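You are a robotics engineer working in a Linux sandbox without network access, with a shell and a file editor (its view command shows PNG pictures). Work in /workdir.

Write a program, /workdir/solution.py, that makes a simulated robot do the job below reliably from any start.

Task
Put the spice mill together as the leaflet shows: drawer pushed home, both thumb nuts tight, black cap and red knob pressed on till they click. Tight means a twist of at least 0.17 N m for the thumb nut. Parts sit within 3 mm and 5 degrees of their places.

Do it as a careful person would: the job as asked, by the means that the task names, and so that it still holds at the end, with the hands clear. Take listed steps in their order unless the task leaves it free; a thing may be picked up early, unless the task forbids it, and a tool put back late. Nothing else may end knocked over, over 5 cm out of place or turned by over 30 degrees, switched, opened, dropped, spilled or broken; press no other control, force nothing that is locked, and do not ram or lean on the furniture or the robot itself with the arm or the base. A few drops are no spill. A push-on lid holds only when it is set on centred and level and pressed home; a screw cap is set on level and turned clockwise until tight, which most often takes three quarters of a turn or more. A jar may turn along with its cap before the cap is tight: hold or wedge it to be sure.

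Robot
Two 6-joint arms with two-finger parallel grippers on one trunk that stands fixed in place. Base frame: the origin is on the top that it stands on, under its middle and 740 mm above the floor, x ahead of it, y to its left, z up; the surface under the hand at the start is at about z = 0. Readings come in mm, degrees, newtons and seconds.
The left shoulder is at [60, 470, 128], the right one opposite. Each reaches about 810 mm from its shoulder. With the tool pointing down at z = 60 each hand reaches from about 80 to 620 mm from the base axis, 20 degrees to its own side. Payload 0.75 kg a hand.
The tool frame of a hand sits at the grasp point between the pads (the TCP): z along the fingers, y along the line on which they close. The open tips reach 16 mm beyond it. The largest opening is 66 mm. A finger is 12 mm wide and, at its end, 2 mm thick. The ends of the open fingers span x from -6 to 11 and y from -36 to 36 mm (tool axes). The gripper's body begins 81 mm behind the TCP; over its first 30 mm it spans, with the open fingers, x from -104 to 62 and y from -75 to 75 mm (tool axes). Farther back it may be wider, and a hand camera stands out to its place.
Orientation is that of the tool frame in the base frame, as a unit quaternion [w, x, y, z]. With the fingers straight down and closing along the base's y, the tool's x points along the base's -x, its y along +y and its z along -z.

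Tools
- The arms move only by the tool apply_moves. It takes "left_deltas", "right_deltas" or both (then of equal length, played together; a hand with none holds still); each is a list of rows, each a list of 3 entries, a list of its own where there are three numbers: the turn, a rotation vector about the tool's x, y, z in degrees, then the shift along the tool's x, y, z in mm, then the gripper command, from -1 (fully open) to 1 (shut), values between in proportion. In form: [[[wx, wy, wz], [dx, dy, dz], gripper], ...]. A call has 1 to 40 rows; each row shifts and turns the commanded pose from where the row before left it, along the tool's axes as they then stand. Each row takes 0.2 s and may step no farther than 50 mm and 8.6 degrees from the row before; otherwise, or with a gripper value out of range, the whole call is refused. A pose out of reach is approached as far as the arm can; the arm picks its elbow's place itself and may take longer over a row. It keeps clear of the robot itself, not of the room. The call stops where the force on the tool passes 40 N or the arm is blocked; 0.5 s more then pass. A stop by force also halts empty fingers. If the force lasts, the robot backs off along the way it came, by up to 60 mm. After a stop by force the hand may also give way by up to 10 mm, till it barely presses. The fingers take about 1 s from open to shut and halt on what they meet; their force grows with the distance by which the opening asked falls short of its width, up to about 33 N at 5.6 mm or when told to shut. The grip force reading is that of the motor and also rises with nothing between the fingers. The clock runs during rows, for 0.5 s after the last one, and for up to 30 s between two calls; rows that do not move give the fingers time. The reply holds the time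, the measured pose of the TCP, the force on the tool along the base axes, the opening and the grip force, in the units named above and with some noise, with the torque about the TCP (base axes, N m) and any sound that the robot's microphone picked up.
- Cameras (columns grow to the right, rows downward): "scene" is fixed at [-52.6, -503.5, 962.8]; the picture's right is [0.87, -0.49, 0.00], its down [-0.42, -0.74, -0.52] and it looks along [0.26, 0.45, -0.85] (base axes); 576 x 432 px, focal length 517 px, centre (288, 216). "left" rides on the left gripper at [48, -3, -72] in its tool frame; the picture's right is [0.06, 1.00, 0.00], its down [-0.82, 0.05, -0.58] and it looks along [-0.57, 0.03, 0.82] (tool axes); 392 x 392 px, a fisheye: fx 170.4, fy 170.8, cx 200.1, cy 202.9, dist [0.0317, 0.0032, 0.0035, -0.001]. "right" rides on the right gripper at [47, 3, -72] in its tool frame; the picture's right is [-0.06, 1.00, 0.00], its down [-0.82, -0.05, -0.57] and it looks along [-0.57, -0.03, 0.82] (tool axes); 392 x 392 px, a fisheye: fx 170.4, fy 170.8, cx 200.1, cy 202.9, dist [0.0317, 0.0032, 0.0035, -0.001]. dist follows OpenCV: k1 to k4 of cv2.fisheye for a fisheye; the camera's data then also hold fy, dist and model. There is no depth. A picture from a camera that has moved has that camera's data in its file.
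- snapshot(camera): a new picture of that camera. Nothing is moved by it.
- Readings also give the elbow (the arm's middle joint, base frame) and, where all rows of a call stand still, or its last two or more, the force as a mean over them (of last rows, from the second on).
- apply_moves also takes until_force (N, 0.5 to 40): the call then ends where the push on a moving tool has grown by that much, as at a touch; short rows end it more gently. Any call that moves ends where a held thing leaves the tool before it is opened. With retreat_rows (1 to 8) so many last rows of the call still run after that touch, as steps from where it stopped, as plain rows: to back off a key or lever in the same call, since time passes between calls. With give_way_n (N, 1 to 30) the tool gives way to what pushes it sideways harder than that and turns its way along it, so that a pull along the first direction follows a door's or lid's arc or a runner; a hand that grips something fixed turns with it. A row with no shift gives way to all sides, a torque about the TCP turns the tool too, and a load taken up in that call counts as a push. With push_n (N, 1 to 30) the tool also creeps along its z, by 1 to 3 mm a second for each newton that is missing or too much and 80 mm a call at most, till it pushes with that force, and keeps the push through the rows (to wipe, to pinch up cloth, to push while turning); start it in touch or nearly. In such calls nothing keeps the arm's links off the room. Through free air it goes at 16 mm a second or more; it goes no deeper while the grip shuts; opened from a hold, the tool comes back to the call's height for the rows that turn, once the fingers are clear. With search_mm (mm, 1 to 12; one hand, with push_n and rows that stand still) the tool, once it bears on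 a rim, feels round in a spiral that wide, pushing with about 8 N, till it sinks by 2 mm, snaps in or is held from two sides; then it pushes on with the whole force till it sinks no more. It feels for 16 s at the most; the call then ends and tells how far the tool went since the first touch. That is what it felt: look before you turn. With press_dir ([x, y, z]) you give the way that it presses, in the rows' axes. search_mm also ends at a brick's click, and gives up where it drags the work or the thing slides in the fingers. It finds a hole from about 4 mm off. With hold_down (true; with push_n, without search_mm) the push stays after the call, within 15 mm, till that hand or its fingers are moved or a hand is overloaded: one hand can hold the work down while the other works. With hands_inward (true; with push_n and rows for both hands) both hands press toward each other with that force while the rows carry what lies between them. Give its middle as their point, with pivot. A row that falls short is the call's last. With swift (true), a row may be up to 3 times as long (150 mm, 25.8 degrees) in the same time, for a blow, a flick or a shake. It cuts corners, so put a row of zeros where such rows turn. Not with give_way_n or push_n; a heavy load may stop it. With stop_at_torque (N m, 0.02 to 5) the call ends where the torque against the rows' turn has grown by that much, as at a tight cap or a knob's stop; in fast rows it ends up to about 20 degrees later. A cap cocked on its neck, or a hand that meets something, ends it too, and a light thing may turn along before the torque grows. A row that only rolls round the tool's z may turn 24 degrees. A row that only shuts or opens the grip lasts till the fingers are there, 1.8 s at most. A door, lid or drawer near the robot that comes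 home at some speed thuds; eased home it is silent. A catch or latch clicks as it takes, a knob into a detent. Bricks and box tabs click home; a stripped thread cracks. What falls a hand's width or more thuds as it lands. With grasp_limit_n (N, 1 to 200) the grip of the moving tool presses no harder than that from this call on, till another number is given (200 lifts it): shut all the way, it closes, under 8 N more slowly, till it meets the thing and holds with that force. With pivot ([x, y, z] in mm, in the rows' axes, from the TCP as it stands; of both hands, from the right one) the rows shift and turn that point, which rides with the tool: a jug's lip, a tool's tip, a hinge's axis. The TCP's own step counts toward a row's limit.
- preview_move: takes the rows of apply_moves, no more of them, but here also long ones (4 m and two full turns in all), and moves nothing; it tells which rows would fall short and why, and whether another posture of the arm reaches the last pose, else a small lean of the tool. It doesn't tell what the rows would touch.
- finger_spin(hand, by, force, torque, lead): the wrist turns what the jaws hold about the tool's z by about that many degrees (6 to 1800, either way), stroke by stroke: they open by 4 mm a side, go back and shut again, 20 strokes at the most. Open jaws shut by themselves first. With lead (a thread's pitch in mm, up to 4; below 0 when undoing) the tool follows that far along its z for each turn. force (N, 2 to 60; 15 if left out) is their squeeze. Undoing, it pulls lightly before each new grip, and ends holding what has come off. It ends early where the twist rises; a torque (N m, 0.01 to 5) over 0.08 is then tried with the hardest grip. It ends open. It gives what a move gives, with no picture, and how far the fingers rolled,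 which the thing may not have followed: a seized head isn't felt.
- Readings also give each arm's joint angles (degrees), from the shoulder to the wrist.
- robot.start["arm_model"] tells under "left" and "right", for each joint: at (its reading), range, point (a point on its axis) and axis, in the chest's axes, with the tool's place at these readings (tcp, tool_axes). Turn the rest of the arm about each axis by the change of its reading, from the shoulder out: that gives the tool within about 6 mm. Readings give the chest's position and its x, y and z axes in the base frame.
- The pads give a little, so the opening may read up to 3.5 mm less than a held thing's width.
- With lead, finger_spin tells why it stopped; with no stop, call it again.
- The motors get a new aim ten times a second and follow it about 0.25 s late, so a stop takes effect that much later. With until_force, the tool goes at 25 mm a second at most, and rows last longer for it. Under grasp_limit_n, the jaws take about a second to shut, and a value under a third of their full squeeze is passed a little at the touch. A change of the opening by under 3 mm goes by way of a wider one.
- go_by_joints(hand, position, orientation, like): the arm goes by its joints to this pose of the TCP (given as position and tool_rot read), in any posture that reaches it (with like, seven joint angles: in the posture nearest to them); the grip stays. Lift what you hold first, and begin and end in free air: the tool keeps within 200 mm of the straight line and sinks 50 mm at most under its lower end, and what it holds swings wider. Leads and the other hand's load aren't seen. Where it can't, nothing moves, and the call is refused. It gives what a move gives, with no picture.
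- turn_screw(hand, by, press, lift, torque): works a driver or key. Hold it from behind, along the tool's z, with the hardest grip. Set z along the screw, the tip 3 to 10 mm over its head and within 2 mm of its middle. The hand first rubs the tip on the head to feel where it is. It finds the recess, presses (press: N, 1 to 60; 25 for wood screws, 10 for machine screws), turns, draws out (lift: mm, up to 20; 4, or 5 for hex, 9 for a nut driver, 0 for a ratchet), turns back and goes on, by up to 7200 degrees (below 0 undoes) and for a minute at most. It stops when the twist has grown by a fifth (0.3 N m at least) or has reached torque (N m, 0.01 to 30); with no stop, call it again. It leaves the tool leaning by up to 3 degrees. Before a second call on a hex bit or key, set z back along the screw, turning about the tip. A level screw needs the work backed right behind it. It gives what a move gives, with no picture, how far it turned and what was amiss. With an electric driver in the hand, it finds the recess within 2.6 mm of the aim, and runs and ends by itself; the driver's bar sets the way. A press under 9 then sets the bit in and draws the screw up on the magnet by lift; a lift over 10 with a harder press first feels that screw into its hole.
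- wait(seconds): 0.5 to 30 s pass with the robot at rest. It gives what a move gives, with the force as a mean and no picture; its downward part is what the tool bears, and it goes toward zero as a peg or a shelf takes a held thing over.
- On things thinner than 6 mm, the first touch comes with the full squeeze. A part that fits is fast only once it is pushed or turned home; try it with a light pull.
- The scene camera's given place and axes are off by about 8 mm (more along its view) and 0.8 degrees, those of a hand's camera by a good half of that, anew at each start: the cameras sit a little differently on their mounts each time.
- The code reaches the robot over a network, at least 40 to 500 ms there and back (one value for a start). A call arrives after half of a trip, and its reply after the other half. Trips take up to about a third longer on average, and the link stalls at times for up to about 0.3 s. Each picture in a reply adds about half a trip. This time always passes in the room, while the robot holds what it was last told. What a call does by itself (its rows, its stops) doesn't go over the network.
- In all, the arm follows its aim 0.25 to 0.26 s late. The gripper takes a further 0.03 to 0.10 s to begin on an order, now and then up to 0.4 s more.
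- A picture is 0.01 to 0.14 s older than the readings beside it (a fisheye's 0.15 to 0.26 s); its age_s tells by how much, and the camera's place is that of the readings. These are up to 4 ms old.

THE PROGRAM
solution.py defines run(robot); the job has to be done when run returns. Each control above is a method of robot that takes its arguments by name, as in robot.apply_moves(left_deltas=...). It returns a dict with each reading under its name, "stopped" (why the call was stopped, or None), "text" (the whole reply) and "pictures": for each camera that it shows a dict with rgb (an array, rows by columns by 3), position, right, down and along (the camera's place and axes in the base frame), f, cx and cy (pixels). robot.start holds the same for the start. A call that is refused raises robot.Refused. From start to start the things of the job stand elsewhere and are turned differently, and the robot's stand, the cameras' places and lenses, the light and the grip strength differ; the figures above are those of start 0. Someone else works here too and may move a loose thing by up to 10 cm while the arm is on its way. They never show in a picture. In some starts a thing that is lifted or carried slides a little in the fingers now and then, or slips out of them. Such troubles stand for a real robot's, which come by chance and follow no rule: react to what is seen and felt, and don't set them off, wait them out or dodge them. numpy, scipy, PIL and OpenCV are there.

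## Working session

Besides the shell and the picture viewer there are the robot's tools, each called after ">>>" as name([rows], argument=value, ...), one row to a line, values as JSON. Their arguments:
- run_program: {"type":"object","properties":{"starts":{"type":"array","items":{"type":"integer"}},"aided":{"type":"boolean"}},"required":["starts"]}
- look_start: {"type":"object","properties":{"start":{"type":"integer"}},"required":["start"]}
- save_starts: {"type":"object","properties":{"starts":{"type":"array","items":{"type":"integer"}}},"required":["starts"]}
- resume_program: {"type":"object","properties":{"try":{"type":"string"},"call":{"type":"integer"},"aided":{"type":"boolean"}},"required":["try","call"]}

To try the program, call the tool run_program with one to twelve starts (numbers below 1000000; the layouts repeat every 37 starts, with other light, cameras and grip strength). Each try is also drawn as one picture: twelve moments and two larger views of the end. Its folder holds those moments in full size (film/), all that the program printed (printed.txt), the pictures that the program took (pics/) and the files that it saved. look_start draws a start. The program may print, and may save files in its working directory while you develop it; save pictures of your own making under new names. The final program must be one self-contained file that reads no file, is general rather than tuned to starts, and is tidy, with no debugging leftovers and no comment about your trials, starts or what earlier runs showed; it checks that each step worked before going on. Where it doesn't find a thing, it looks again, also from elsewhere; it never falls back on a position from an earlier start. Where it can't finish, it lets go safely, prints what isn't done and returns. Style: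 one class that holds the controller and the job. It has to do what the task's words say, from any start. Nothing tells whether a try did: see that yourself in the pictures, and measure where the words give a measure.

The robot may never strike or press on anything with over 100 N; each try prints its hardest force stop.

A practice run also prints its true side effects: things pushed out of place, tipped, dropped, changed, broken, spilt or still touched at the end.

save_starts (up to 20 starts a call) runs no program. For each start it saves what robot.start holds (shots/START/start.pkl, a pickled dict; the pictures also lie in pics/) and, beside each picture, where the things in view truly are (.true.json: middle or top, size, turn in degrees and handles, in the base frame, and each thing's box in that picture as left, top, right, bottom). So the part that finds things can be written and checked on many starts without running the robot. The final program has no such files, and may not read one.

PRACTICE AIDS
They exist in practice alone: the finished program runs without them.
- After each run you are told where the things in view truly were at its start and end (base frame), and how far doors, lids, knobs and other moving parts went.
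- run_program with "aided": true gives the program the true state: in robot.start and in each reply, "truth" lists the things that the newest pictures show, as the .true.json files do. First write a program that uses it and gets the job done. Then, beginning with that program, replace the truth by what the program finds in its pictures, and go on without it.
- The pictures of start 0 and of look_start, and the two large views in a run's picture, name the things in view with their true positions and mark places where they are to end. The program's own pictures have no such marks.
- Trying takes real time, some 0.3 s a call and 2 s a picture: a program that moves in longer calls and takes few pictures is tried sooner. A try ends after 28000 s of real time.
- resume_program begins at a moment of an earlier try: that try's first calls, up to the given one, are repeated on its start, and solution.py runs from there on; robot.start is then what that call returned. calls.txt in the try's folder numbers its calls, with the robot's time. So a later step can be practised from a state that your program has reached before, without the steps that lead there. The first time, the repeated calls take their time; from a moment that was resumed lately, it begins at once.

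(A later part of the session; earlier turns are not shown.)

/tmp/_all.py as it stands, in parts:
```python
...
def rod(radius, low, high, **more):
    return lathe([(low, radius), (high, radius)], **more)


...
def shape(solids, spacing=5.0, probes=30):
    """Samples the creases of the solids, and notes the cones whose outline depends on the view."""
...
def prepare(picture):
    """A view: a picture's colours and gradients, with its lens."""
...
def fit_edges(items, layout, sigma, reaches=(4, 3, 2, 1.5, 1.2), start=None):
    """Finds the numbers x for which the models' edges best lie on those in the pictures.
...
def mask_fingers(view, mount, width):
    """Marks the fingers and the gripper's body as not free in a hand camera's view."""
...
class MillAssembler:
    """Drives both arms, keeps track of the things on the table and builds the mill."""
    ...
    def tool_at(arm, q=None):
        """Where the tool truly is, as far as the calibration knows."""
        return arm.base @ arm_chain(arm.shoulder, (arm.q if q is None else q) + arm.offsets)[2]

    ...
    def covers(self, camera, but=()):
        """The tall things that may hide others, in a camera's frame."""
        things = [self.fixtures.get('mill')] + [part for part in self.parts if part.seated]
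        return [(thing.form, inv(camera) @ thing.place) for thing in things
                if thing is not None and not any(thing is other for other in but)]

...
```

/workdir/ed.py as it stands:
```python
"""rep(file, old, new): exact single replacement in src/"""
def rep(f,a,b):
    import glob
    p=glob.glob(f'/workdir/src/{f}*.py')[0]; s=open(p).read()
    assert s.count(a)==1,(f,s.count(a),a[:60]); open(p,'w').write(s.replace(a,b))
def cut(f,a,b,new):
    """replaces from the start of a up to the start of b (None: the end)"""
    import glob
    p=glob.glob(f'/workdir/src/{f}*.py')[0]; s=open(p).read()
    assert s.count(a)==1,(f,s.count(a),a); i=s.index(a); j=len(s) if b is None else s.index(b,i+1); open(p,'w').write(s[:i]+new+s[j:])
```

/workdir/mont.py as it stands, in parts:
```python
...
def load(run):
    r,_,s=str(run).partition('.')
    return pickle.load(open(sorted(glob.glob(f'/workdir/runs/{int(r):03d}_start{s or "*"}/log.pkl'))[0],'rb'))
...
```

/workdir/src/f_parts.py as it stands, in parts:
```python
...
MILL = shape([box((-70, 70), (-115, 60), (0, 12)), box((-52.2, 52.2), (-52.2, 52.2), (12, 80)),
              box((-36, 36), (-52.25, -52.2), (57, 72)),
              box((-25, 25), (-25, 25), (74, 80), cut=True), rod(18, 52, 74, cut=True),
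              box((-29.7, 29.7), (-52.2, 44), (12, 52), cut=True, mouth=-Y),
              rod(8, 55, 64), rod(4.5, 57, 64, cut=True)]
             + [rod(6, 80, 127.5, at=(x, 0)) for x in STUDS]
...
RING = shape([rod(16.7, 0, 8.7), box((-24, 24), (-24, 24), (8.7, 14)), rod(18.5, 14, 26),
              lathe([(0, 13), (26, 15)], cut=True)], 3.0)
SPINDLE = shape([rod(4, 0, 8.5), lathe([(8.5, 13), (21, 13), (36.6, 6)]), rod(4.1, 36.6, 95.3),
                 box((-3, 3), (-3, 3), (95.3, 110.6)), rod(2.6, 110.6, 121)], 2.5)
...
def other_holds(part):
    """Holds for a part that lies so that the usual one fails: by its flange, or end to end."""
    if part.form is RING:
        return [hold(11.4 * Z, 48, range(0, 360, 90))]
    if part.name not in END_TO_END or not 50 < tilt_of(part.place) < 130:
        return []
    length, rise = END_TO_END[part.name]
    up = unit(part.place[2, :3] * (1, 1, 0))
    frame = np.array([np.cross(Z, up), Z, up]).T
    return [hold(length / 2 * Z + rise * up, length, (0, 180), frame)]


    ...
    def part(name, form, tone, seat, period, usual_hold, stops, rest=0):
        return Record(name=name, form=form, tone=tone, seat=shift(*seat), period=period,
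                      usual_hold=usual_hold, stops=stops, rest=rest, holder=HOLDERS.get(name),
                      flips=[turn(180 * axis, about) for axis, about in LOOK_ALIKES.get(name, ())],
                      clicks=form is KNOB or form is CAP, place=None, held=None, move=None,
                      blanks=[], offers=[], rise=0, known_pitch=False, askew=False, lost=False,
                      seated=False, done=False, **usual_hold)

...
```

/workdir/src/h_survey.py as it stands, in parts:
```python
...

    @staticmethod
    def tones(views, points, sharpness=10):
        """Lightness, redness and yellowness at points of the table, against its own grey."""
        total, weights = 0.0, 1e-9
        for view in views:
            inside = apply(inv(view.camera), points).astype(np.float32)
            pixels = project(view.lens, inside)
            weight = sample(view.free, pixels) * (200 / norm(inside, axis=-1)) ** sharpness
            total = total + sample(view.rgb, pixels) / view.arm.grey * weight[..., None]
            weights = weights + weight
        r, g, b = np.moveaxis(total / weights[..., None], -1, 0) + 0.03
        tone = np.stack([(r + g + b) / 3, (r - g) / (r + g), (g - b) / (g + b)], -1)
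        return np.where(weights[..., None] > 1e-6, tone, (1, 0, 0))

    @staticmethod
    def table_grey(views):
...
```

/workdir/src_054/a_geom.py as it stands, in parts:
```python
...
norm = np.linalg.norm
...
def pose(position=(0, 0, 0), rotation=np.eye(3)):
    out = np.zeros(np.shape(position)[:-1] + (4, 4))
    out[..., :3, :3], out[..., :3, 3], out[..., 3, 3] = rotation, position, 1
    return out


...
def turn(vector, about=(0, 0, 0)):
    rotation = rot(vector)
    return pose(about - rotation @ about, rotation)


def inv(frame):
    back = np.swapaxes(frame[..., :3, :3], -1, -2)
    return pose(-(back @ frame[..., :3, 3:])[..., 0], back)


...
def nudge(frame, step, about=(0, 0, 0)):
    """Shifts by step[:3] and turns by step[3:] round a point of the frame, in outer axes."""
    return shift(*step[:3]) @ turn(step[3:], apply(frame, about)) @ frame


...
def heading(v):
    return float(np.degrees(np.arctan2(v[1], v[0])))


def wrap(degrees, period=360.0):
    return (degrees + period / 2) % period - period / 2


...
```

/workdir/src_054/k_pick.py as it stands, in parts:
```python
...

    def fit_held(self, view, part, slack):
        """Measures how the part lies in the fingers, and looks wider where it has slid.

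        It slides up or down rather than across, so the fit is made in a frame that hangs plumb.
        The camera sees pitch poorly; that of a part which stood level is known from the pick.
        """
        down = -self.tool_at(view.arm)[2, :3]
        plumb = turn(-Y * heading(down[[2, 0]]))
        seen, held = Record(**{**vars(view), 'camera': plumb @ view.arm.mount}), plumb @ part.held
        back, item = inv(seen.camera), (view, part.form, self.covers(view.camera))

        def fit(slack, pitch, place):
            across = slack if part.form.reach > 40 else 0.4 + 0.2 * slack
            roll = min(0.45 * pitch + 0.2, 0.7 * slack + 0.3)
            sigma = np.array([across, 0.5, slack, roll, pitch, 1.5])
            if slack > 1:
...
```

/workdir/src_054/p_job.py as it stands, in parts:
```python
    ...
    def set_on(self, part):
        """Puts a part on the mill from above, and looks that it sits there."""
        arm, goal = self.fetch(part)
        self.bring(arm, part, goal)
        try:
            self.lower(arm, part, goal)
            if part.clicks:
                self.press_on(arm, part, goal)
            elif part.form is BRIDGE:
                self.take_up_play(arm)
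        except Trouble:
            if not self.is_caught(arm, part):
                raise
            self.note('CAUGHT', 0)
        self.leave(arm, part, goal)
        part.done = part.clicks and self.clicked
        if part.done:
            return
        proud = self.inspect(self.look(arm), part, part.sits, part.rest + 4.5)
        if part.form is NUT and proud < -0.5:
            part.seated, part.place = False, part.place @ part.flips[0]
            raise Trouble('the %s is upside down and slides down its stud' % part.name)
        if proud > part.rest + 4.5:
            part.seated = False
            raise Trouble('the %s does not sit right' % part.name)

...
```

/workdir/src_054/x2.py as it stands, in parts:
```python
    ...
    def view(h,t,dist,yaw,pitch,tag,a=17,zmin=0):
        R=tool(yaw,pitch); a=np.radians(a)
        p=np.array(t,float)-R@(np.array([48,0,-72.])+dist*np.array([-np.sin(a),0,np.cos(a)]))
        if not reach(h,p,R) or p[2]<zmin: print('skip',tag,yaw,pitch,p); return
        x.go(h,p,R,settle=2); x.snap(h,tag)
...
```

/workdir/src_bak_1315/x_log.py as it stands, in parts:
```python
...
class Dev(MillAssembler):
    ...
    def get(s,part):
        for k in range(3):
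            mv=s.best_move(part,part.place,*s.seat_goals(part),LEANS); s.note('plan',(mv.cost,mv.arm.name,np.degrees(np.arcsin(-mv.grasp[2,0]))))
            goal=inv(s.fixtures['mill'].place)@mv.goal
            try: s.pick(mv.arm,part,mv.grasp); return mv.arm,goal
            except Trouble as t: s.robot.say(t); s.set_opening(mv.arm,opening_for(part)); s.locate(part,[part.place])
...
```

```bash
cd /workdir; cat src/l_fit.py; grep -n "def inspect" -A34 src/i_find.py; grep -n "def part_list" -A42 src/f_parts.py; ls runs/056_start225/film | tr '\n' ' '; ls runs/056_start225/pics | grep png | sort -n | sed 's/.png//;s/_left/l/;s/_right/r/' | sed -n 40,130p | tr '\n' ' '; python3 pics.py 056_start225 130 330 225 8
```

```text
    # ------------------------------------------------------------ fitting parts on

    def tool_for(self, part, goal):
        """The tool's pose that has the held part at a goal, which is given from its seat."""
        return self.seat_of(part) @ goal @ inv(part.held)

    def measure(self, arm, part, goal, slack=2.0):
        """Looks where the held part is; gives its pose against a goal."""
        view = self.look(arm)
        if part.form is SPINDLE:
            score = self.fit_slide(view, part)
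            if score < 0.045 and part.holder is not None:
                raise Trouble('the spindle has shifted in the fingers')
        else:
            score = self.fit_held(view, part, slack / 2)
            part.askew = score < (0.4 if part.form is BRIDGE else 0.25) * part.usual_fit
        _b = self.fit_mill(view, slack)
        if part.form is KNOB:
            self.fit_pin(view, part)
        _r = inv(self.seat_of(part) @ goal) @ self.tool_at(arm) @ part.held
        self.note('measure', (score, _b, _r[:3, 3], rotvec(_r)), part)
        return _r

    def check_straight(self, arm, part, goal):
        """Measures as above, and sees to it that the part is still held well."""
        miss = self.measure(arm, part, goal)
        if part.askew or tilt_of(miss) > 13 or apply(part.held, part.grip)[2] < -4:
            part.askew = part.form is not SPINDLE
            raise Trouble('the %s has shifted in the fingers' % part.name)
        return miss

    def align(self, arm, part, goal, within, onward=-Z, point=0 * Z):
        """Brings a point of the held part in line with a goal, by eye."""
        for _ in range(3):
            self.reach(arm, self.tool_for(part, goal), self.seat_of(part)[:3, :3] @ onward, 1.2,
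                       apply(part.held, point))
            miss = self.check_straight(arm, part, goal)
            aside = norm(np.cross(apply(miss, point) - point, onward))
            if aside < within and norm(rotvec(miss)) < 1.8:
                return

    def press(self, arm, force, steps=(pose(),) * 2, **options):
        """Pushes straight down."""
        reply = self.send(arm, steps, push_n=force,
                          press_dir=(-self.tool_at(arm)[2, :3]).tolist(), **options)
        self.relax(arm)
        return reply

    def way_left(self, arm, part, goal):
        """Looks how far the held part is over a goal, and that it is going on straight."""
        miss = self.check_straight(arm, part, goal)
        if norm(miss[:2, 3]) > (4 if part.form is NUT else 5):
            raise Trouble('the %s comes down beside its seat' % part.name)
        return miss[2, 3]

    def lower(self, arm, part, goal):
        """Lowers the held part onto its seat, and feels for the way where it catches.

        The eye judges height poorly, so a part that will sink no more is given its leeway.
        """
        goal, self.clicked = goal @ shift(z=part.rest), False
        part.offers.append(self.tool_at(arm)[:3, 1])
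        margins = [1.8 if part.form is NUT else 3, 3, 3] + [LEEWAY.get(part.name, 3)] * 3
        for count, margin in enumerate(margins + margins[-2:] * (part.form is BRIDGE)):
            if count % 2:
                self.press(arm, 8, search_mm=3)
            else:
                height = ON_THE_STUDS if part.form is BRIDGE and count == 0 else -3
                self.go_on(arm, self.tool_for(part, goal @ shift(z=height)),
                           until_force=min(7 + 1.5 * norm(arm.force), 38))
            if self.clicked and part.clicks or self.way_left(arm, part, goal) < margin:
                return
        raise Trouble('the %s does not go down' % part.name)

    def bring(self, arm, part, goal):
        if part.form is SPINDLE and part.holder is None:
            self.park(arm)
            _a = self.fit_held(self.look(arm), part, 3.0)
            self.note('parked', _a, part)
        self.travel(arm, self.tool_for(part, goal @ shift(z=part.stops[0] + 14)))
        self.measure(arm, part, goal, 5)
        for stop in part.stops:
            self.align(arm, part, goal @ shift(z=stop + 3), 0.6 if part.width < 30 else 0.9)

    def fit_seated(self, view, part, goal, reach):
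        """Measures how a part sits near its goal on the mill; says whether it is seen there."""
        part.sits, part.seated = goal, True
        self.fit_mill(view, 3, part)
        if part.form is KNOB:
            self.fit_crank(view)
            goal = part.seat
        mill, out = self.fixtures['mill'].place, way_out(part)
        back, item = inv(view.camera) @ mill, (view, part.form, self.covers(view.camera, [part]))
        sigma = np.r_[1 + 0.5 * reach * np.abs(out), 1.5, 1.5, 5]
        fits = [fit_edges([item], lambda x: [back @ nudge(goal, x)], sigma, (2, 1.5, 1.2, 1.2),
                          np.r_[way * out, 0, 0, 0]) for way in range(0, reach + 1, 3)]
        found = max(fits, key=lambda fit: fit.score - 0.006 * min(abs(fit.x[:3] @ out), 6))
        part.sits = nudge(goal, found.x)
        self.move_mill(mill)
        self.note('inspect', (found.score, found.x), part)
        return found.score > {'spindle': 0.125, 'thumb nut': 0.2}.get(part.name, 0.15)

    def inspect(self, view, part, goal, most=np.inf, reach=6):
        """How far a part stands out of its seat; if it is not seen, or seems to stand out by
        more than most, it is also looked at from elsewhere."""
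        top, seen = apply(self.fixtures['mill'].place @ goal, part.form.high * Z), []
        for looks_left in (2, 1, 0):
            if self.fit_seated(view, part, goal, reach):
                seen.append((part.sits - part.seat)[:3, 3] @ way_out(part))
            if seen and (seen[-1] < most or len(seen) == 2 or not looks_left):
                return min(seen)
            if looks_left:
                view = self.peer(top, 60, view)
        part.seated, part.lost = False, True
        raise Trouble('the %s is not on the mill' % part.name)

    def leave(self, arm, part, goal):
        """Lets go of a part on the mill."""
        self.release(arm, part)
        part.sits, part.seated = part.seat @ goal, True
        self.lift(arm)
85:def part_list():
86-    """The parts in the leaflet's order.
87-
88-    tone is the part's lightness, redness and yellowness against the table. seat is its place on
89-    the mill, and period the turn after which it fits again. stops are the heights over the seat
90-    at which it meets something, and rest that to which it sinks without force.
91-    """
92-    def part(name, form, tone, seat, period, usual_hold, stops, rest=0):
93-        return Record(name=name, form=form, tone=tone, seat=shift(*seat), period=period,
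94-                      usual_hold=usual_hold, stops=stops, rest=rest, holder=HOLDERS.get(name),
95-                      flips=[turn(180 * axis, about) for axis, about in LOOK_ALIKES.get(name, ())],
96-                      clicks=form is KNOB or form is CAP, place=None, held=None, move=None,
97-                      blanks=[], offers=[], rise=0, known_pitch=False, askew=False, lost=False,
98-                      seated=False, done=False, **usual_hold)
99-
100-    brass, by_rim, axis = (0.8, 0.09, 0.55), hold(9.5 * Z, NUT_WIDTH), -BRIDGE_PLAY
101-    return [
102-        part('drawer', DRAWER, (0.88, 0.12, 0.24), (0, -19.5, 15), 360,
103-             hold((0, -14, 25), 55.4, (90,)), ()),
104-        part('ring burr', RING, (0.72, 0.01, 0), (0, 0, 67), 90, hold(25.5 * Z, 37), (50, 14)),
105-        part('spindle', SPINDLE, (0.5, 0.09, 0.2), (0, 0, 56.5), 90, hold(88 * Z, 8.2), (35.5,)),
106-        part('hopper', HOPPER, (0.45, 0.27, 0.45), (0, 0, 81), 0, hold(38 * Z, 57.5), (97.5, 12)),
107-        part('bridge', BRIDGE, (0.47, 0.01, 0), (0, 0, 127.5), 180,
108-             hold(4 * Z, 22, (0, 180)), (50,)),
109-        part('thumb nut', NUT, brass, (STUDS[0], 0, 135.5), 0, by_rim, (12.5,), 5.5),
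110-        part('thumb nut', NUT, brass, (STUDS[1], 0, 135.5), 0, by_rim, (12.5,), 5.5),
111-        part('spacer', SPACER, (1.3, 0.01, 0), (axis, 0, 135.5), 0, hold(11 * Z, 18), (42,)),
112-        part('crank', CRANK, (0.9, 0.01, 0), (axis, 0, 153), 360, hold(11 * Z, 22), (24.5,)),
113-        part('red knob', KNOB, (0.67, 0.5, 0.18), (CRANK_THROW, 0, 157), 0, hold(26 * Z, 24.6),
114-             (17,), 3),
115-        part('black cap', CAP, (0.42, 0.01, 0), (axis, 0, 167.5), 0, hold(9 * Z, 16), (10,), 3)]
116-
117-
118-def opening_for(part):
119-    return min(max(part.width + 15, 24), 66)
120-
121-
122-def way_out(part):
123-    """The direction in which a part comes off the mill."""
124-    return -Y if part.form is DRAWER else Z
125-
126-
127-def off_colour(part, tones):
00_0s.png 01_48s.png 02_139s.png 03_242s.png 04_372s.png 05_594s.png 06_943s.png 07_1182s.png 08_1469s.png 09_1808s.png 10_2227s.png 11_2703s.png 100r 103r 107l 109l 111l 115r 117r 120r 122r 124r 127r 130l 134l 138l 141l 143l 148l 150l 152l 154l 158l 162l 173l 176l 180l 185l 188l 191l 193l 198l 202l 206l 210l 215l 217l 221l 224l 230l 234l 237l 241l 246l 250l 254l 256l 260l 264l 271l 274l 277l 280l 290l 294l 298l 303l 307l 309l 313l 315l 318l 320l 324l 329l 333l 337l 345l 349l 359l 364l 366l 369l 371l 375l 377l 380l 386l 390l 394l 398l 402l 404l 408l 410l 413l 415l 419l 423l 432l 434l 437l 439l 52
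```

View /workdir/v/a.png

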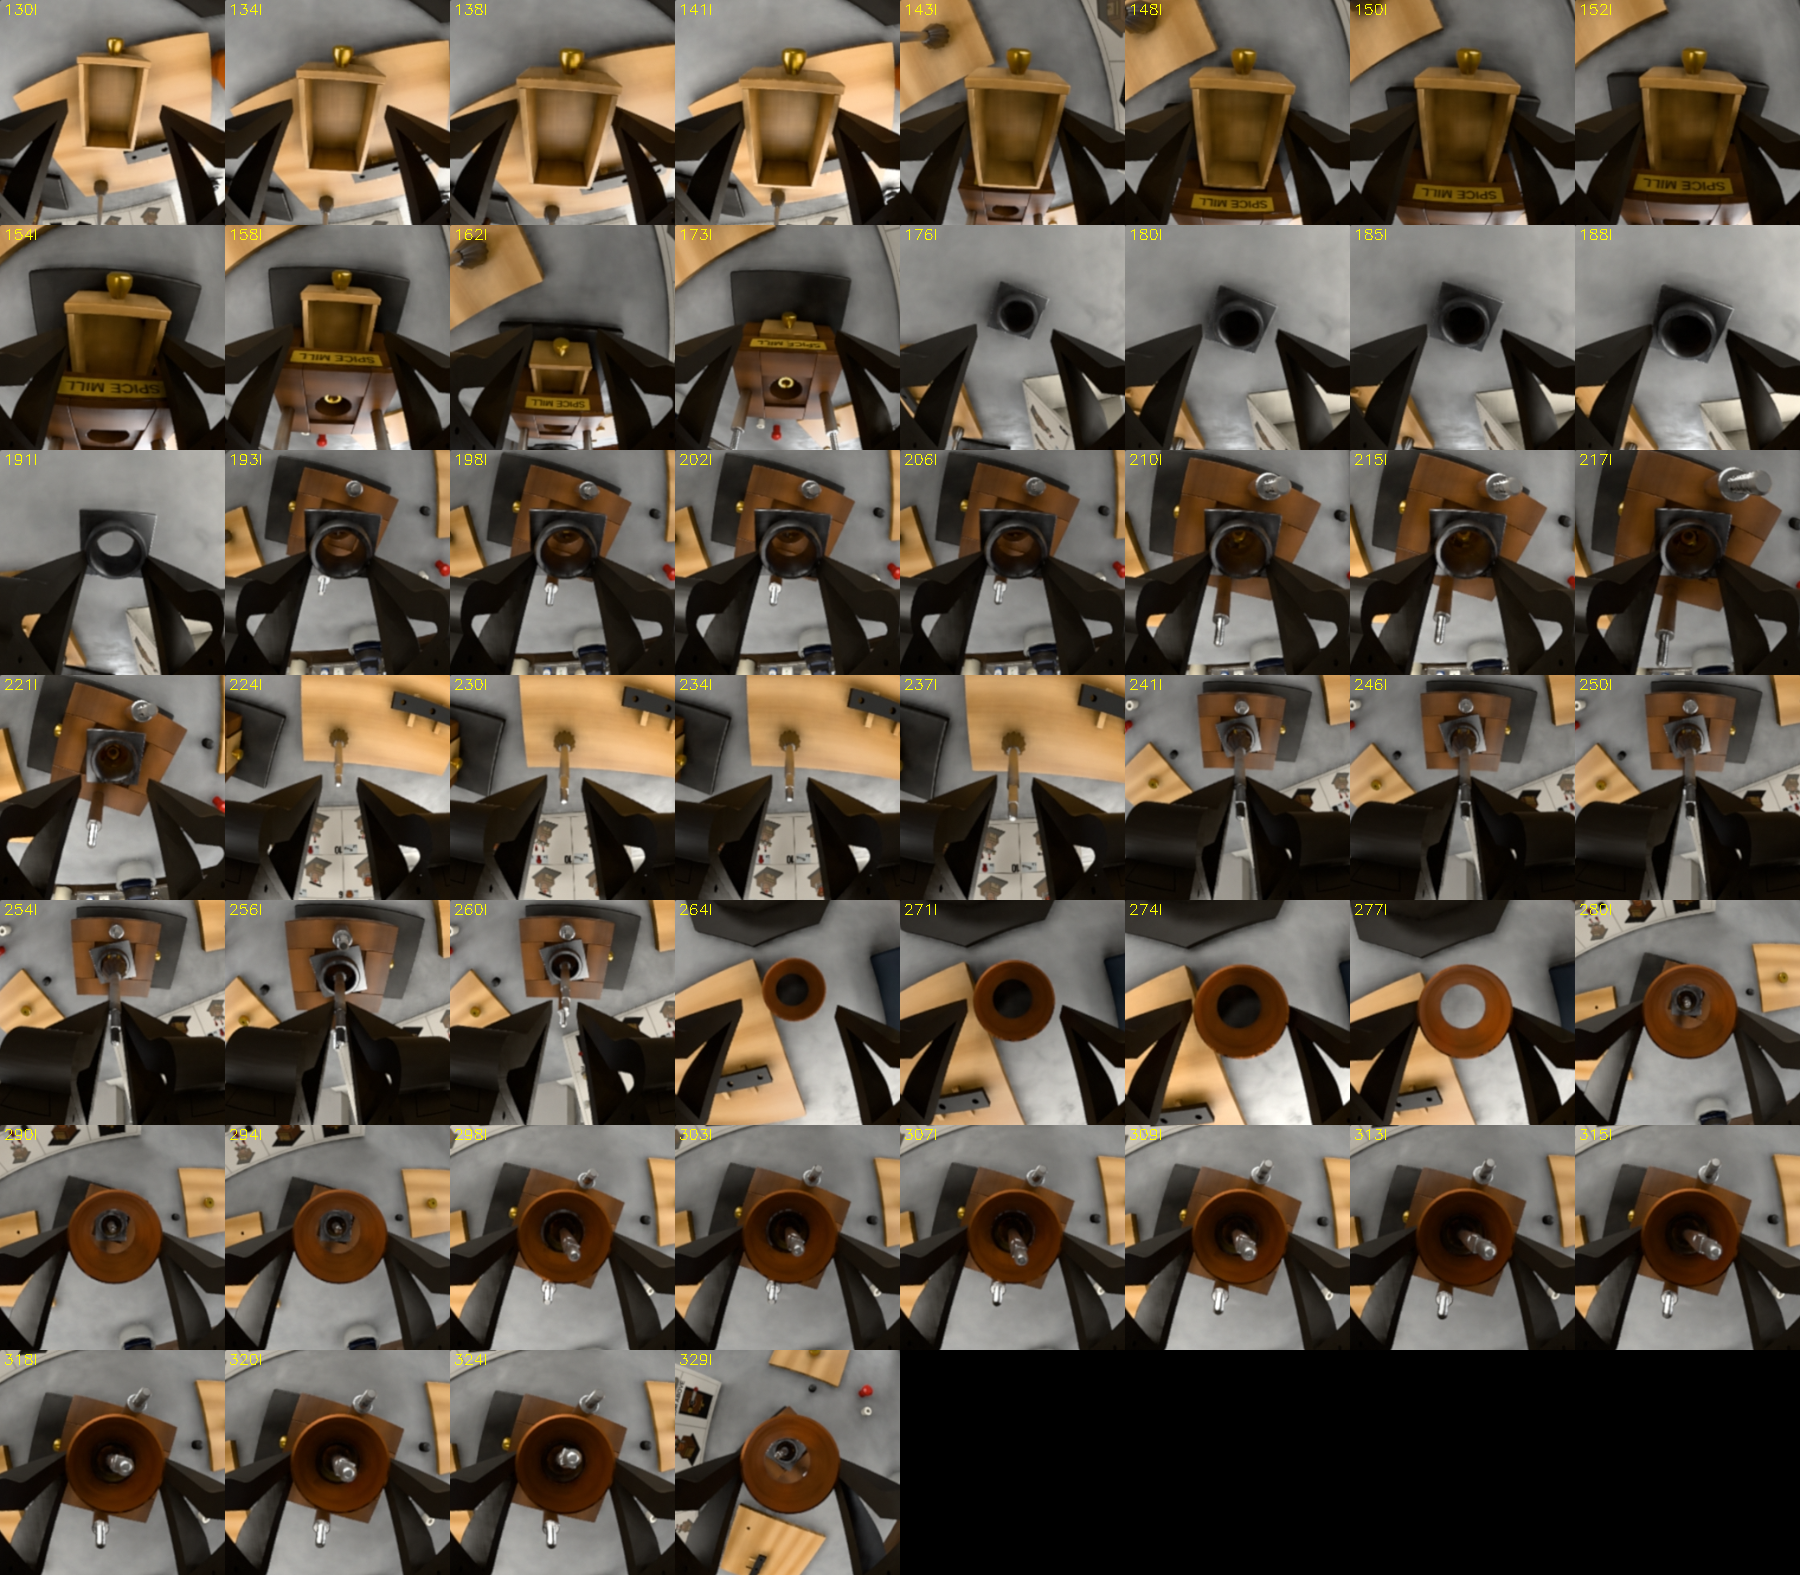

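```bash
cd /workdir; rm -rf src_056; cp -r src src_056; cat > /tmp/e.py <<'EOF'
from ed import *
rep('f_','''SPINDLE = shape([rod(4, 0, 8.5)''','''FLANGE = shape([RING.solids[1], rod(18.5, 14, 26, edges=False)], 2.0)
SPINDLE = shape([rod(4, 0, 8.5)''')
rep('j_','''    def fit_held(self, view, part, slack):
''','''    @staticmethod
    def flange_turn(view, place, covers):
        """How far the ring burr's flange is clearly turned from a place in the camera's frame."""
        def fit(yaw):
            found = fit_edges([(view, FLANGE, covers)], lambda x: [place @ nudge(pose(), x)],
                              (1, 1, 1.5, 1, 1, 50), (3, 2, 1.5), (0, 0, 0, 0, 0, yaw))
            return found.score, wrap(found.x[5], 90)

        fits = [fit(yaw) for yaw in range(-40, 50, 10)]
        score, yaw = max(fits)
        unturned = max((other for other, way in fits if abs(way) < 4), default=0)
        return yaw if score > max(unturned + 0.1, 0.25) else 0.0

    def fit_held(self, view, part, slack):
''')
rep('j_','''        down = -self.tool_at(view.arm)[2, :3]
''','''        if part.form is RING:
            yaw = self.flange_turn(view, inv(view.arm.mount) @ part.held, self.covers(view.camera))
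            part.held = part.held @ turn(Z * yaw)
        down = -self.tool_at(view.arm)[2, :3]
''')
rep('l_','''        sigma = np.r_[1 + 0.5 * reach''','''        if part.form is RING:
            goal = goal @ turn(Z * self.flange_turn(view, back @ goal, item[2]))
        sigma = np.r_[1 + 0.5 * reach''')
rep('p_','''        if proud > part.rest + 4.5:
            part.seated = False''','''        askew = part.form is RING and abs(wrap(heading(part.sits[:3, 0]), 90)) > 6
        if proud > part.rest + 4.5 or askew:
            part.seated = False''')
EOF
PYTHONPATH=. python3 /tmp/e.py; grep -n "^def nudge" -A8 src/a_geom.py;  grep -n "^def wrap" -A4 src/a_geom.py; cat > d222.py <<'EOF'
from off import *
cv2.setNumThreads(1)
runs=[p.split('/')[2] for p in sorted(glob.glob('./runs/*/ck_2.pkl'))]
todo=[f"{int(r[:3])}.{r.split('start')[1]}" for r in runs[::-1] if int(r[:3])>=42]
rng=np.random.default_rng(0)
for run in todo[int(sys.argv[1])::2]:
    out=[]
    for l in load(run)['log']:
        sh=l.get('shapes')
        if not sh: continue
        held=sh[-1][0]=='RING' and l['tag'] in('held','measure','wide')
        seated=l['tag']=='inspect' and sh[-1][0]=='MILL' and [np.linalg.norm((inv(sh[-1][1])@p)[:2,3])<8 for k,p in sh if k in('RING','SPINDLE')]==[True,False]
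        if not(held or seated): continue
        v=prepare(l['pic']); mask_fingers(v,l['mount'],l['read'][l['cam']+'_width'])
        P=[p for k,p in sh if k=='RING'][-1]; cov=[(MILL,p) for k,p in sh if k=='MILL']
        y=rng.choice([-1,1])*rng.uniform(7,44)
        a=MillAssembler.flange_turn(v,P,cov); b=MillAssembler.flange_turn(v,P@turn(-Z*y),cov)
        out.append(('S' if seated else 'h')+'%.0f/%s'%(a,'%.0f'%wrap(b-y,90) if b else 'miss'))
    print(run,*out,flush=True)
EOF
export OMP_NUM_THREADS=1 OPENBLAS_NUM_THREADS=1; (timeout 75 python3 d222.py 0 > /tmp/o0.txt 2>&1 & timeout 75 python3 d222.py 1 > /tmp/o1.txt 2>&1; wait); cat /tmp/o0.txt /tmp/o1.txt
```

```text
62:def nudge(frame, step, about=(0, 0, 0)):
63-    """Shifts by step[:3] and turns by step[3:] round a point of the frame, in outer axes."""
64-    return shift(*step[:3]) @ turn(step[3:], apply(frame, about)) @ frame
65-
66-
67-def step_to(frame, other, about):
68-    """The step with which nudge takes a frame to another."""
69-    return np.r_[apply(other, about) - apply(frame, about), rotvec(other @ inv(frame))]
70-
85:def wrap(degrees, period=360.0):
86-    return (degrees + period / 2) % period - period / 2
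87-
88-
89-def hand_rotation(yaw, lean=0.0):
Traceback (most recent call last):
  File "/workdir/d222.py", line 17, in <module>
    a=MillAssembler.flange_turn(v,P,cov); b=MillAssembler.flange_turn(v,P@turn(-Z*y),cov)
      ^^^^^^^^^^^^^^^^^^^^^^^^^
AttributeError: type object 'MillAssembler' has no attribute 'flange_turn'
Traceback (most recent call last):
  File "/workdir/d222.py", line 17, in <module>
    a=MillAssembler.flange_turn(v,P,cov); b=MillAssembler.flange_turn(v,P@turn(-Z*y),cov)
      ^^^^^^^^^^^^^^^^^^^^^^^^^
AttributeError: type object 'MillAssembler' has no attribute 'flange_turn'
Traceback (most recent call last):
  File "/tmp/e.py", line 4, in <module>
    rep('j_','''    def fit_held(self, view, part, slack):
    ~~~^^^^^^^^^^^^^^^^^^^^^^^^^^^^^^^^^^^^^^^^^^^^^^^^^^^
    ''','''    @staticmethod
    ^^^^^^^^^^^^^^^^^^^^^^^^
    ...<12 lines>...
        def fit_held(self, view, part, slack):
        ^^^^^^^^^^^^^^^^^^^^^^^^^^^^^^^^^^^^^^
    ''')
    ^^^^
  File "/workdir/ed.py", line 5, in rep
    assert s.count(a)==1,(f,s.count(a),a[:60]); open(p,'w').write(s.replace(a,b))
           ^^^^^^^^^^^^^
AssertionError: ('j_', 0, '    def fit_held(self, view, part, slack):\n')
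```

```bash
cd /workdir; grep -n "def fit_held" src/*.py; cp src_056/f_parts.py src/f_parts.py; sed -i "s/rep('j_'/rep('k_'/" /tmp/e.py; PYTHONPATH=. python3 /tmp/e.py; export OMP_NUM_THREADS=1 OPENBLAS_NUM_THREADS=1; (timeout 75 python3 d222.py 0 > /tmp/o0.txt 2>&1 & timeout 75 python3 d222.py 1 > /tmp/o1.txt 2>&1; wait); cat /tmp/o0.txt /tmp/o1.txt
```

```text
src/k_pick.py:18:    def fit_held(self, view, part, slack):
53.61 h0/-0 h0/1 h0/-0 h0/0 h0/-0 h0/-0 h0/0 h0/-1
53.59 h0/0 h0/0 h0/-0 h0/0 h0/0 h0/0 h0/-0
53.57 h0/-0 h0/-0 h0/-0 h0/-0 h0/-0 h0/-0 h0/-0
50.55 h0/1 h0/0 h0/0 h0/0 h0/0 h0/-0
50.53 h0/-0 h0/-0 h0/-0 h0/0 h0/-0
50.141 h0/-0 h0/0 h0/-0 h0/-0 h0/-0
48.148 h0/-0 h0/0 h0/0 h0/1 h0/0 h0/2 h0/-0
48.137 h0/-0 h0/0 h0/0 h0/-0 h0/-0
48.134 h0/0 h0/0 h0/0 h0/0 h0/1 h0/0
47.131 h0/0 h0/-0 h0/-0 h0/-0 h0/0 S0/-0
45.50 h0/-0 h0/0 h0/0 h0/0 h0/-0 h0/0
45.44 h17/17 h19/19 h19/miss h21/20 h19/19 h19/19 h24/23 h0/24 h26/miss h28/28 h28/28 h28/28 h30/31 h33/33 h36/36 h0/41 h0/42 h42/42 h38/38 h36/36 h34/34 h34/34 h33/33 h0/0 h0/-0 h0/-0 h0/-0 h0/-0 h0/-0 S0/-0
45.39 h0/1 h0/0 h0/0 h0/-0 h0/-0
44.46 h0/0 h0/0 h0/0 h0/-0 h0/-0 h0/0
44.40 h0/-0 h0/-0 h0/-0 h0/1 h0/1 h0/0 h0/1 h0/0
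44.37 h0/0 h0/0 h0/0 h0/0 h0/0 h0/0 S0/-0
43.36 h0/1 h0/0 h0/-0 h0/0 h0/0 h0/0
43.34 h0/0 h0/-1 h0/-0 h0/-0 h0/1
43.29 h0/0 h0/-0 h0/-0 h0/1 h0/-0 h0/0
42.31 h0/0 h0/0 h0/-0 h0/0 h0/-0 h0/-0
42.29 h0/-0 h0/-0 h0/-0 h0/0 h0/-1
42.27 h0/-0 h0/1 h0/0 h0/0 h0/0 h0/0 h0/2
53.60 h0/0 h0/-0 h0/-0 h0/-0 h0/0
53.58 h0/1 h0/-0 h0/0 h0/0 h0/1 h0/1 h0/-0
50.56 h0/-2 h0/0 h0/0 h0/-2 h0/-4 h0/2 h0/0 h0/1 h0/1 h0/0
50.54 h0/1 h0/0 h0/0 h0/0 h0/-0 h0/-0 h0/-0 h0/0
50.52 h0/-0 h0/0 h0/0 h0/-1 h0/-0 h0/2
48.169 h0/0 h0/0 h0/-0 h0/0 h0/1 h0/2
48.141 h0/-0 h0/0 h0/0 h0/1 h0/-0 h0/-1
48.136 h0/-0 h0/1 h0/0 h0/0 h0/0 h0/0 h0/-0
47.132 h0/1 h0/0 h0/-0 h0/-0 h0/0 h0/0 h0/-3 h0/-4
45.51 h0/0 h0/0 h0/0 h0/0 h0/0 h0/0 h0/0
45.48 h0/-1 h0/0 h0/0 h0/-0 h0/-0 h0/-0 h0/-0 h0/-0 h0/-1
45.41 h0/-1 h0/0 h0/0 h0/-0 h0/-0 h0/-0 h0/-0
44.47 h0/0 h0/-0 h0/-0 h0/-0 h0/0 h0/0
44.43 h0/-0 h0/-0 h0/-1 h0/-3 h0/-4 h0/-0 h0/-0 h0/-0 h0/-0 h0/-0
44.38 h0/-1 h0/-1 h0/-1 h0/0 h0/-0 h0/-0
43.5 h0/0 h0/-0 h0/-0 h0/-0 h0/-0
43.35 h0/0 h0/-0 h0/-0 h0/0 h0/-1 h0/-1 h0/-0
43.33 h0/0 h0/1 h0/0 h0/0 h0/-0 h0/-1
42.32 h0/-1 h0/0 h0/0 h0/0 h0/0 h0/0 h0/0 h0/0
42.30 h0/-0 h0/-0 h0/-0 h0/-0 h0/-0 h0/-0 h0/-1
42.28 h0/0 h0/-0 h0/0 h0/-0 h0/-0 h0/-0 h0/-1
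```

```bash
cd /workdir; grep "ring burr" runs/045_start44/notes.txt | grep -E "held|measure|TROUBLE|inspect|shut" | cut -c1-200 | sed -E 's/\[[^]]*\]//g' | cut -c1-90 | head -34; sed -i "s/seated=l\['tag'\]=='inspect' and /seated=/; s/if not(held or seated)/if not seated/" d222.py;  export OMP_NUM_THREADS=1 OPENBLAS_NUM_THREADS=1; (timeout 75 python3 d222.py 0 > /tmp/o0.txt 2>&1 & timeout 75 python3 d222.py 1 > /tmp/o1.txt 2>&1; wait); cat /tmp/o0.txt /tmp/o1.txt | tr '\n' '|'
```

```text
197 p67 380s ring burr shut 36.30 @ t4.6 err T5 y-1
199 p68 382s ring burr held 0.15 held ax 
201 p69 389s ring burr measure 0.15 0.34   held ax true y108 t2
205 p70 394s ring burr measure 0.15 0.34   held ax true y108 t2
212 p71 404s ring burr measure 0.13 0.35   held ax true y109 t2
219 p72 414s ring burr measure 0.13 0.35   held ax true y110 t2
221 p73 416s ring burr measure 0.12 0.34   held ax true y110 t2
224 p74 435s ring burr measure 0.14 0.34   held ax true y112 t1
226 p75 438s ring burr measure 0.14 0.32   held ax true y112 t0
229 p76 457s ring burr measure 0.12 0.32   held ax true y113 t0
229 p76 457s  TROUBLE the ring burr comes down beside its seat
233 p77 462s ring burr measure 0.17 0.35   held ax true y114 t3
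237 p78 468s ring burr measure 0.16 0.34   held ax true y115 t3
241 p79 472s ring burr measure 0.18 0.33   held ax true y117 t3
248 p80 480s ring burr measure 0.14 0.35   held ax true y117 t3
250 p81 484s ring burr measure 0.15 0.35   held ax true y117 t0
253 p82 503s ring burr measure 0.16 0.34   held ax true y122 t1
255 p83 505s ring burr measure 0.17 0.36   held ax true y123 t0
258 p84 523s ring burr measure 0.16 0.36   held ax true y129 t1
260 p85 525s ring burr measure 0.16 0.36   held ax true y130 t1
263 p86 544s ring burr measure 0.14 0.38   held ax true y134 t2
263 p86 544s  TROUBLE the ring burr does not go down
267 p87 555s ring burr measure 0.18 0.35   held ax true y-48 t2
271 p88 559s ring burr measure 0.19 0.33   held ax true y-49 t2
278 p89 567s ring burr measure 0.20 0.33   held ax true y-52 t2
282 p90 572s ring burr measure 0.19 0.34   held ax true y-54 t2
286 p91 576s ring burr measure 0.21 0.35   held ax true y-56 t3
288 p92 579s ring burr measure 0.24 0.34   held ax true y-57 t1
289 p92 597s  TROUBLE the ring burr slipped out of the fingers
308 p97 627s ring burr shut 37.40 @ t1.0 err T2 y1
310 p98 629s ring burr held 0.32 held ax true y-53 t2
312 p99 632s ring burr measure 0.34 0.31   held ax true y-99 t1
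316 p100 637s ring burr measure 0.35 0.26   held ax true y-89 t1
320 p101 641s ring burr measure 0.35 0.23   held ax true y-89 t1
53.61 S0/-0 S0/miss S0/3 S21/21|53.59 S0/0 S0/miss S0/miss S0/miss S0/miss S0/miss|53.57 S0/-1 S0/2 S0/1 S0/2|50.55 S0/-0 S0/-1 S0/1 S0/-0 S0/18 S0/-0|50.53 S0/-0 S0/miss S0/miss S0/miss S0/miss S0/miss|50.141 S0/-0 S0/-0 S0/miss S0/miss S0/miss|48.148 S0/3 S0/5 S0/miss S0/miss S0/miss|48.137 S0/-0 S0/-1 S0/1 S0/1 S0/3|48.134 S0/0 S0/miss S0/miss S0/miss S0/miss|47.131 S0/-0 S0/0 S0/-0 S0/-0 S0/-0|45.50 S0/-0 S0/miss S0/miss S0/miss S0/miss|45.44 S0/-0 S0/0 S0/-0 S0/0 S0/-0 S0/-0 S0/0 S0/miss S0/miss S0/miss S0/miss|45.39 S0/-0 S-38/miss S0/miss S0/miss S0/miss|44.46 S0/0 S0/miss S0/miss S0/miss|44.40 S0/-0 S0/2 S0/-1 S0/miss|44.37 S0/-0 S0/-0 S0/miss S0/miss S0/miss S0/miss|43.36 S0/-0 S0/miss S0/miss S0/miss|43.34 S0/-0 S0/miss S0/miss S0/miss S0/miss S0/miss|43.29 S0/0 S0/miss S0/miss S0/miss S0/miss S0/miss|42.31 S0/-0 S0/miss S0/miss S0/miss|42.29 S0/0 S0/miss S0/miss S0/miss S0/miss S0/miss|42.27 S0/-0 S0/miss S0/miss S0/miss|53.60 S0/0 S0/miss S0/miss S0/miss|53.58 S0/-2 S0/miss S0/miss S0/miss|50.56 S0/-0 S0/1 S0/miss S0/miss S0/miss|50.54 S0/-0 S0/miss S0/miss S0/miss S0/miss S0/miss|50.52 S0/-0 S0/miss S0/miss S0/miss S0/miss|48.169 S0/-0 S0/miss S0/miss S0/miss|48.141 S0/0 S0/0 S0/miss S0/miss S0/miss|48.136 S0/-0 S0/miss S0/miss S0/miss S0/miss|47.132 S0/-3 S0/miss S0/miss S0/miss|45.51 S0/0 S0/miss S0/miss S0/miss|45.48 S0/0 S0/miss S0/miss S0/miss S0/miss|45.41 S0/0 S0/miss S0/miss S0/miss|44.47 S0/0 S0/miss S0/miss S0/miss|44.43 S0/-0 S0/miss S0/miss S0/miss|44.38 S0/-0 S0/miss S0/miss S0/miss S0/miss|43.5 S0/-0 S0/miss S0/miss S0/miss|43.35 S0/-0 S0/miss S0/miss S0/miss S0/miss|43.33 S0/-0 S0/miss S0/miss S0/miss S0/miss|42.32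 S0/0 S0/miss S0/miss S0/miss|42.30 S0/-1 S0/1 S0/-5 S0/miss S0/miss S0/miss|42.28 S0/-1 S0/miss S0/miss S0/miss|
```

```bash
cd /workdir; python3 final.py; cp solution.py final_057.py; diff final_056.py solution.py; awk 'length>100' solution.py | wc -l
```

```text
once: ['__init__']
2512 lines
561a562
> FLANGE = shape([RING.solids[1], rod(18.5, 14, 26, edges=False)], 2.0)
1694a1696,1708
>     @staticmethod
>     def flange_turn(view, place, covers):
>         """How far the ring burr's flange is clearly turned from a place in the camera's frame."""
>         def fit(yaw):
>             found = fit_edges([(view, FLANGE, covers)], lambda x: [place @ nudge(pose(), x)],
>                               (1, 1, 1.5, 1, 1, 50), (3, 2, 1.5), (0, 0, 0, 0, 0, yaw))
>             return found.score, wrap(found.x[5], 90)
> 
>         fits = [fit(yaw) for yaw in range(-40, 50, 10)]
>         score, yaw = max(fits)
>         unturned = max((other for other, way in fits if abs(way) < 4), default=0)
>         return yaw if score > max(unturned + 0.1, 0.25) else 0.0
> 
1700a1715,1717
>         if part.form is RING:
>             yaw = self.flange_turn(view, inv(view.arm.mount) @ part.held, self.covers(view.camera))
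>             part.held = part.held @ turn(Z * yaw)
2005a2023,2024
>         if part.form is RING:
>             goal = goal @ turn(Z * self.flange_turn(view, back @ goal, item[2]))
2303c2322,2323
<         if proud > part.rest + 4.5:
---
>         askew = part.form is RING and abs(wrap(heading(part.sits[:3, 0]), 90)) > 6
>         if proud > part.rest + 4.5 or askew:
0
```

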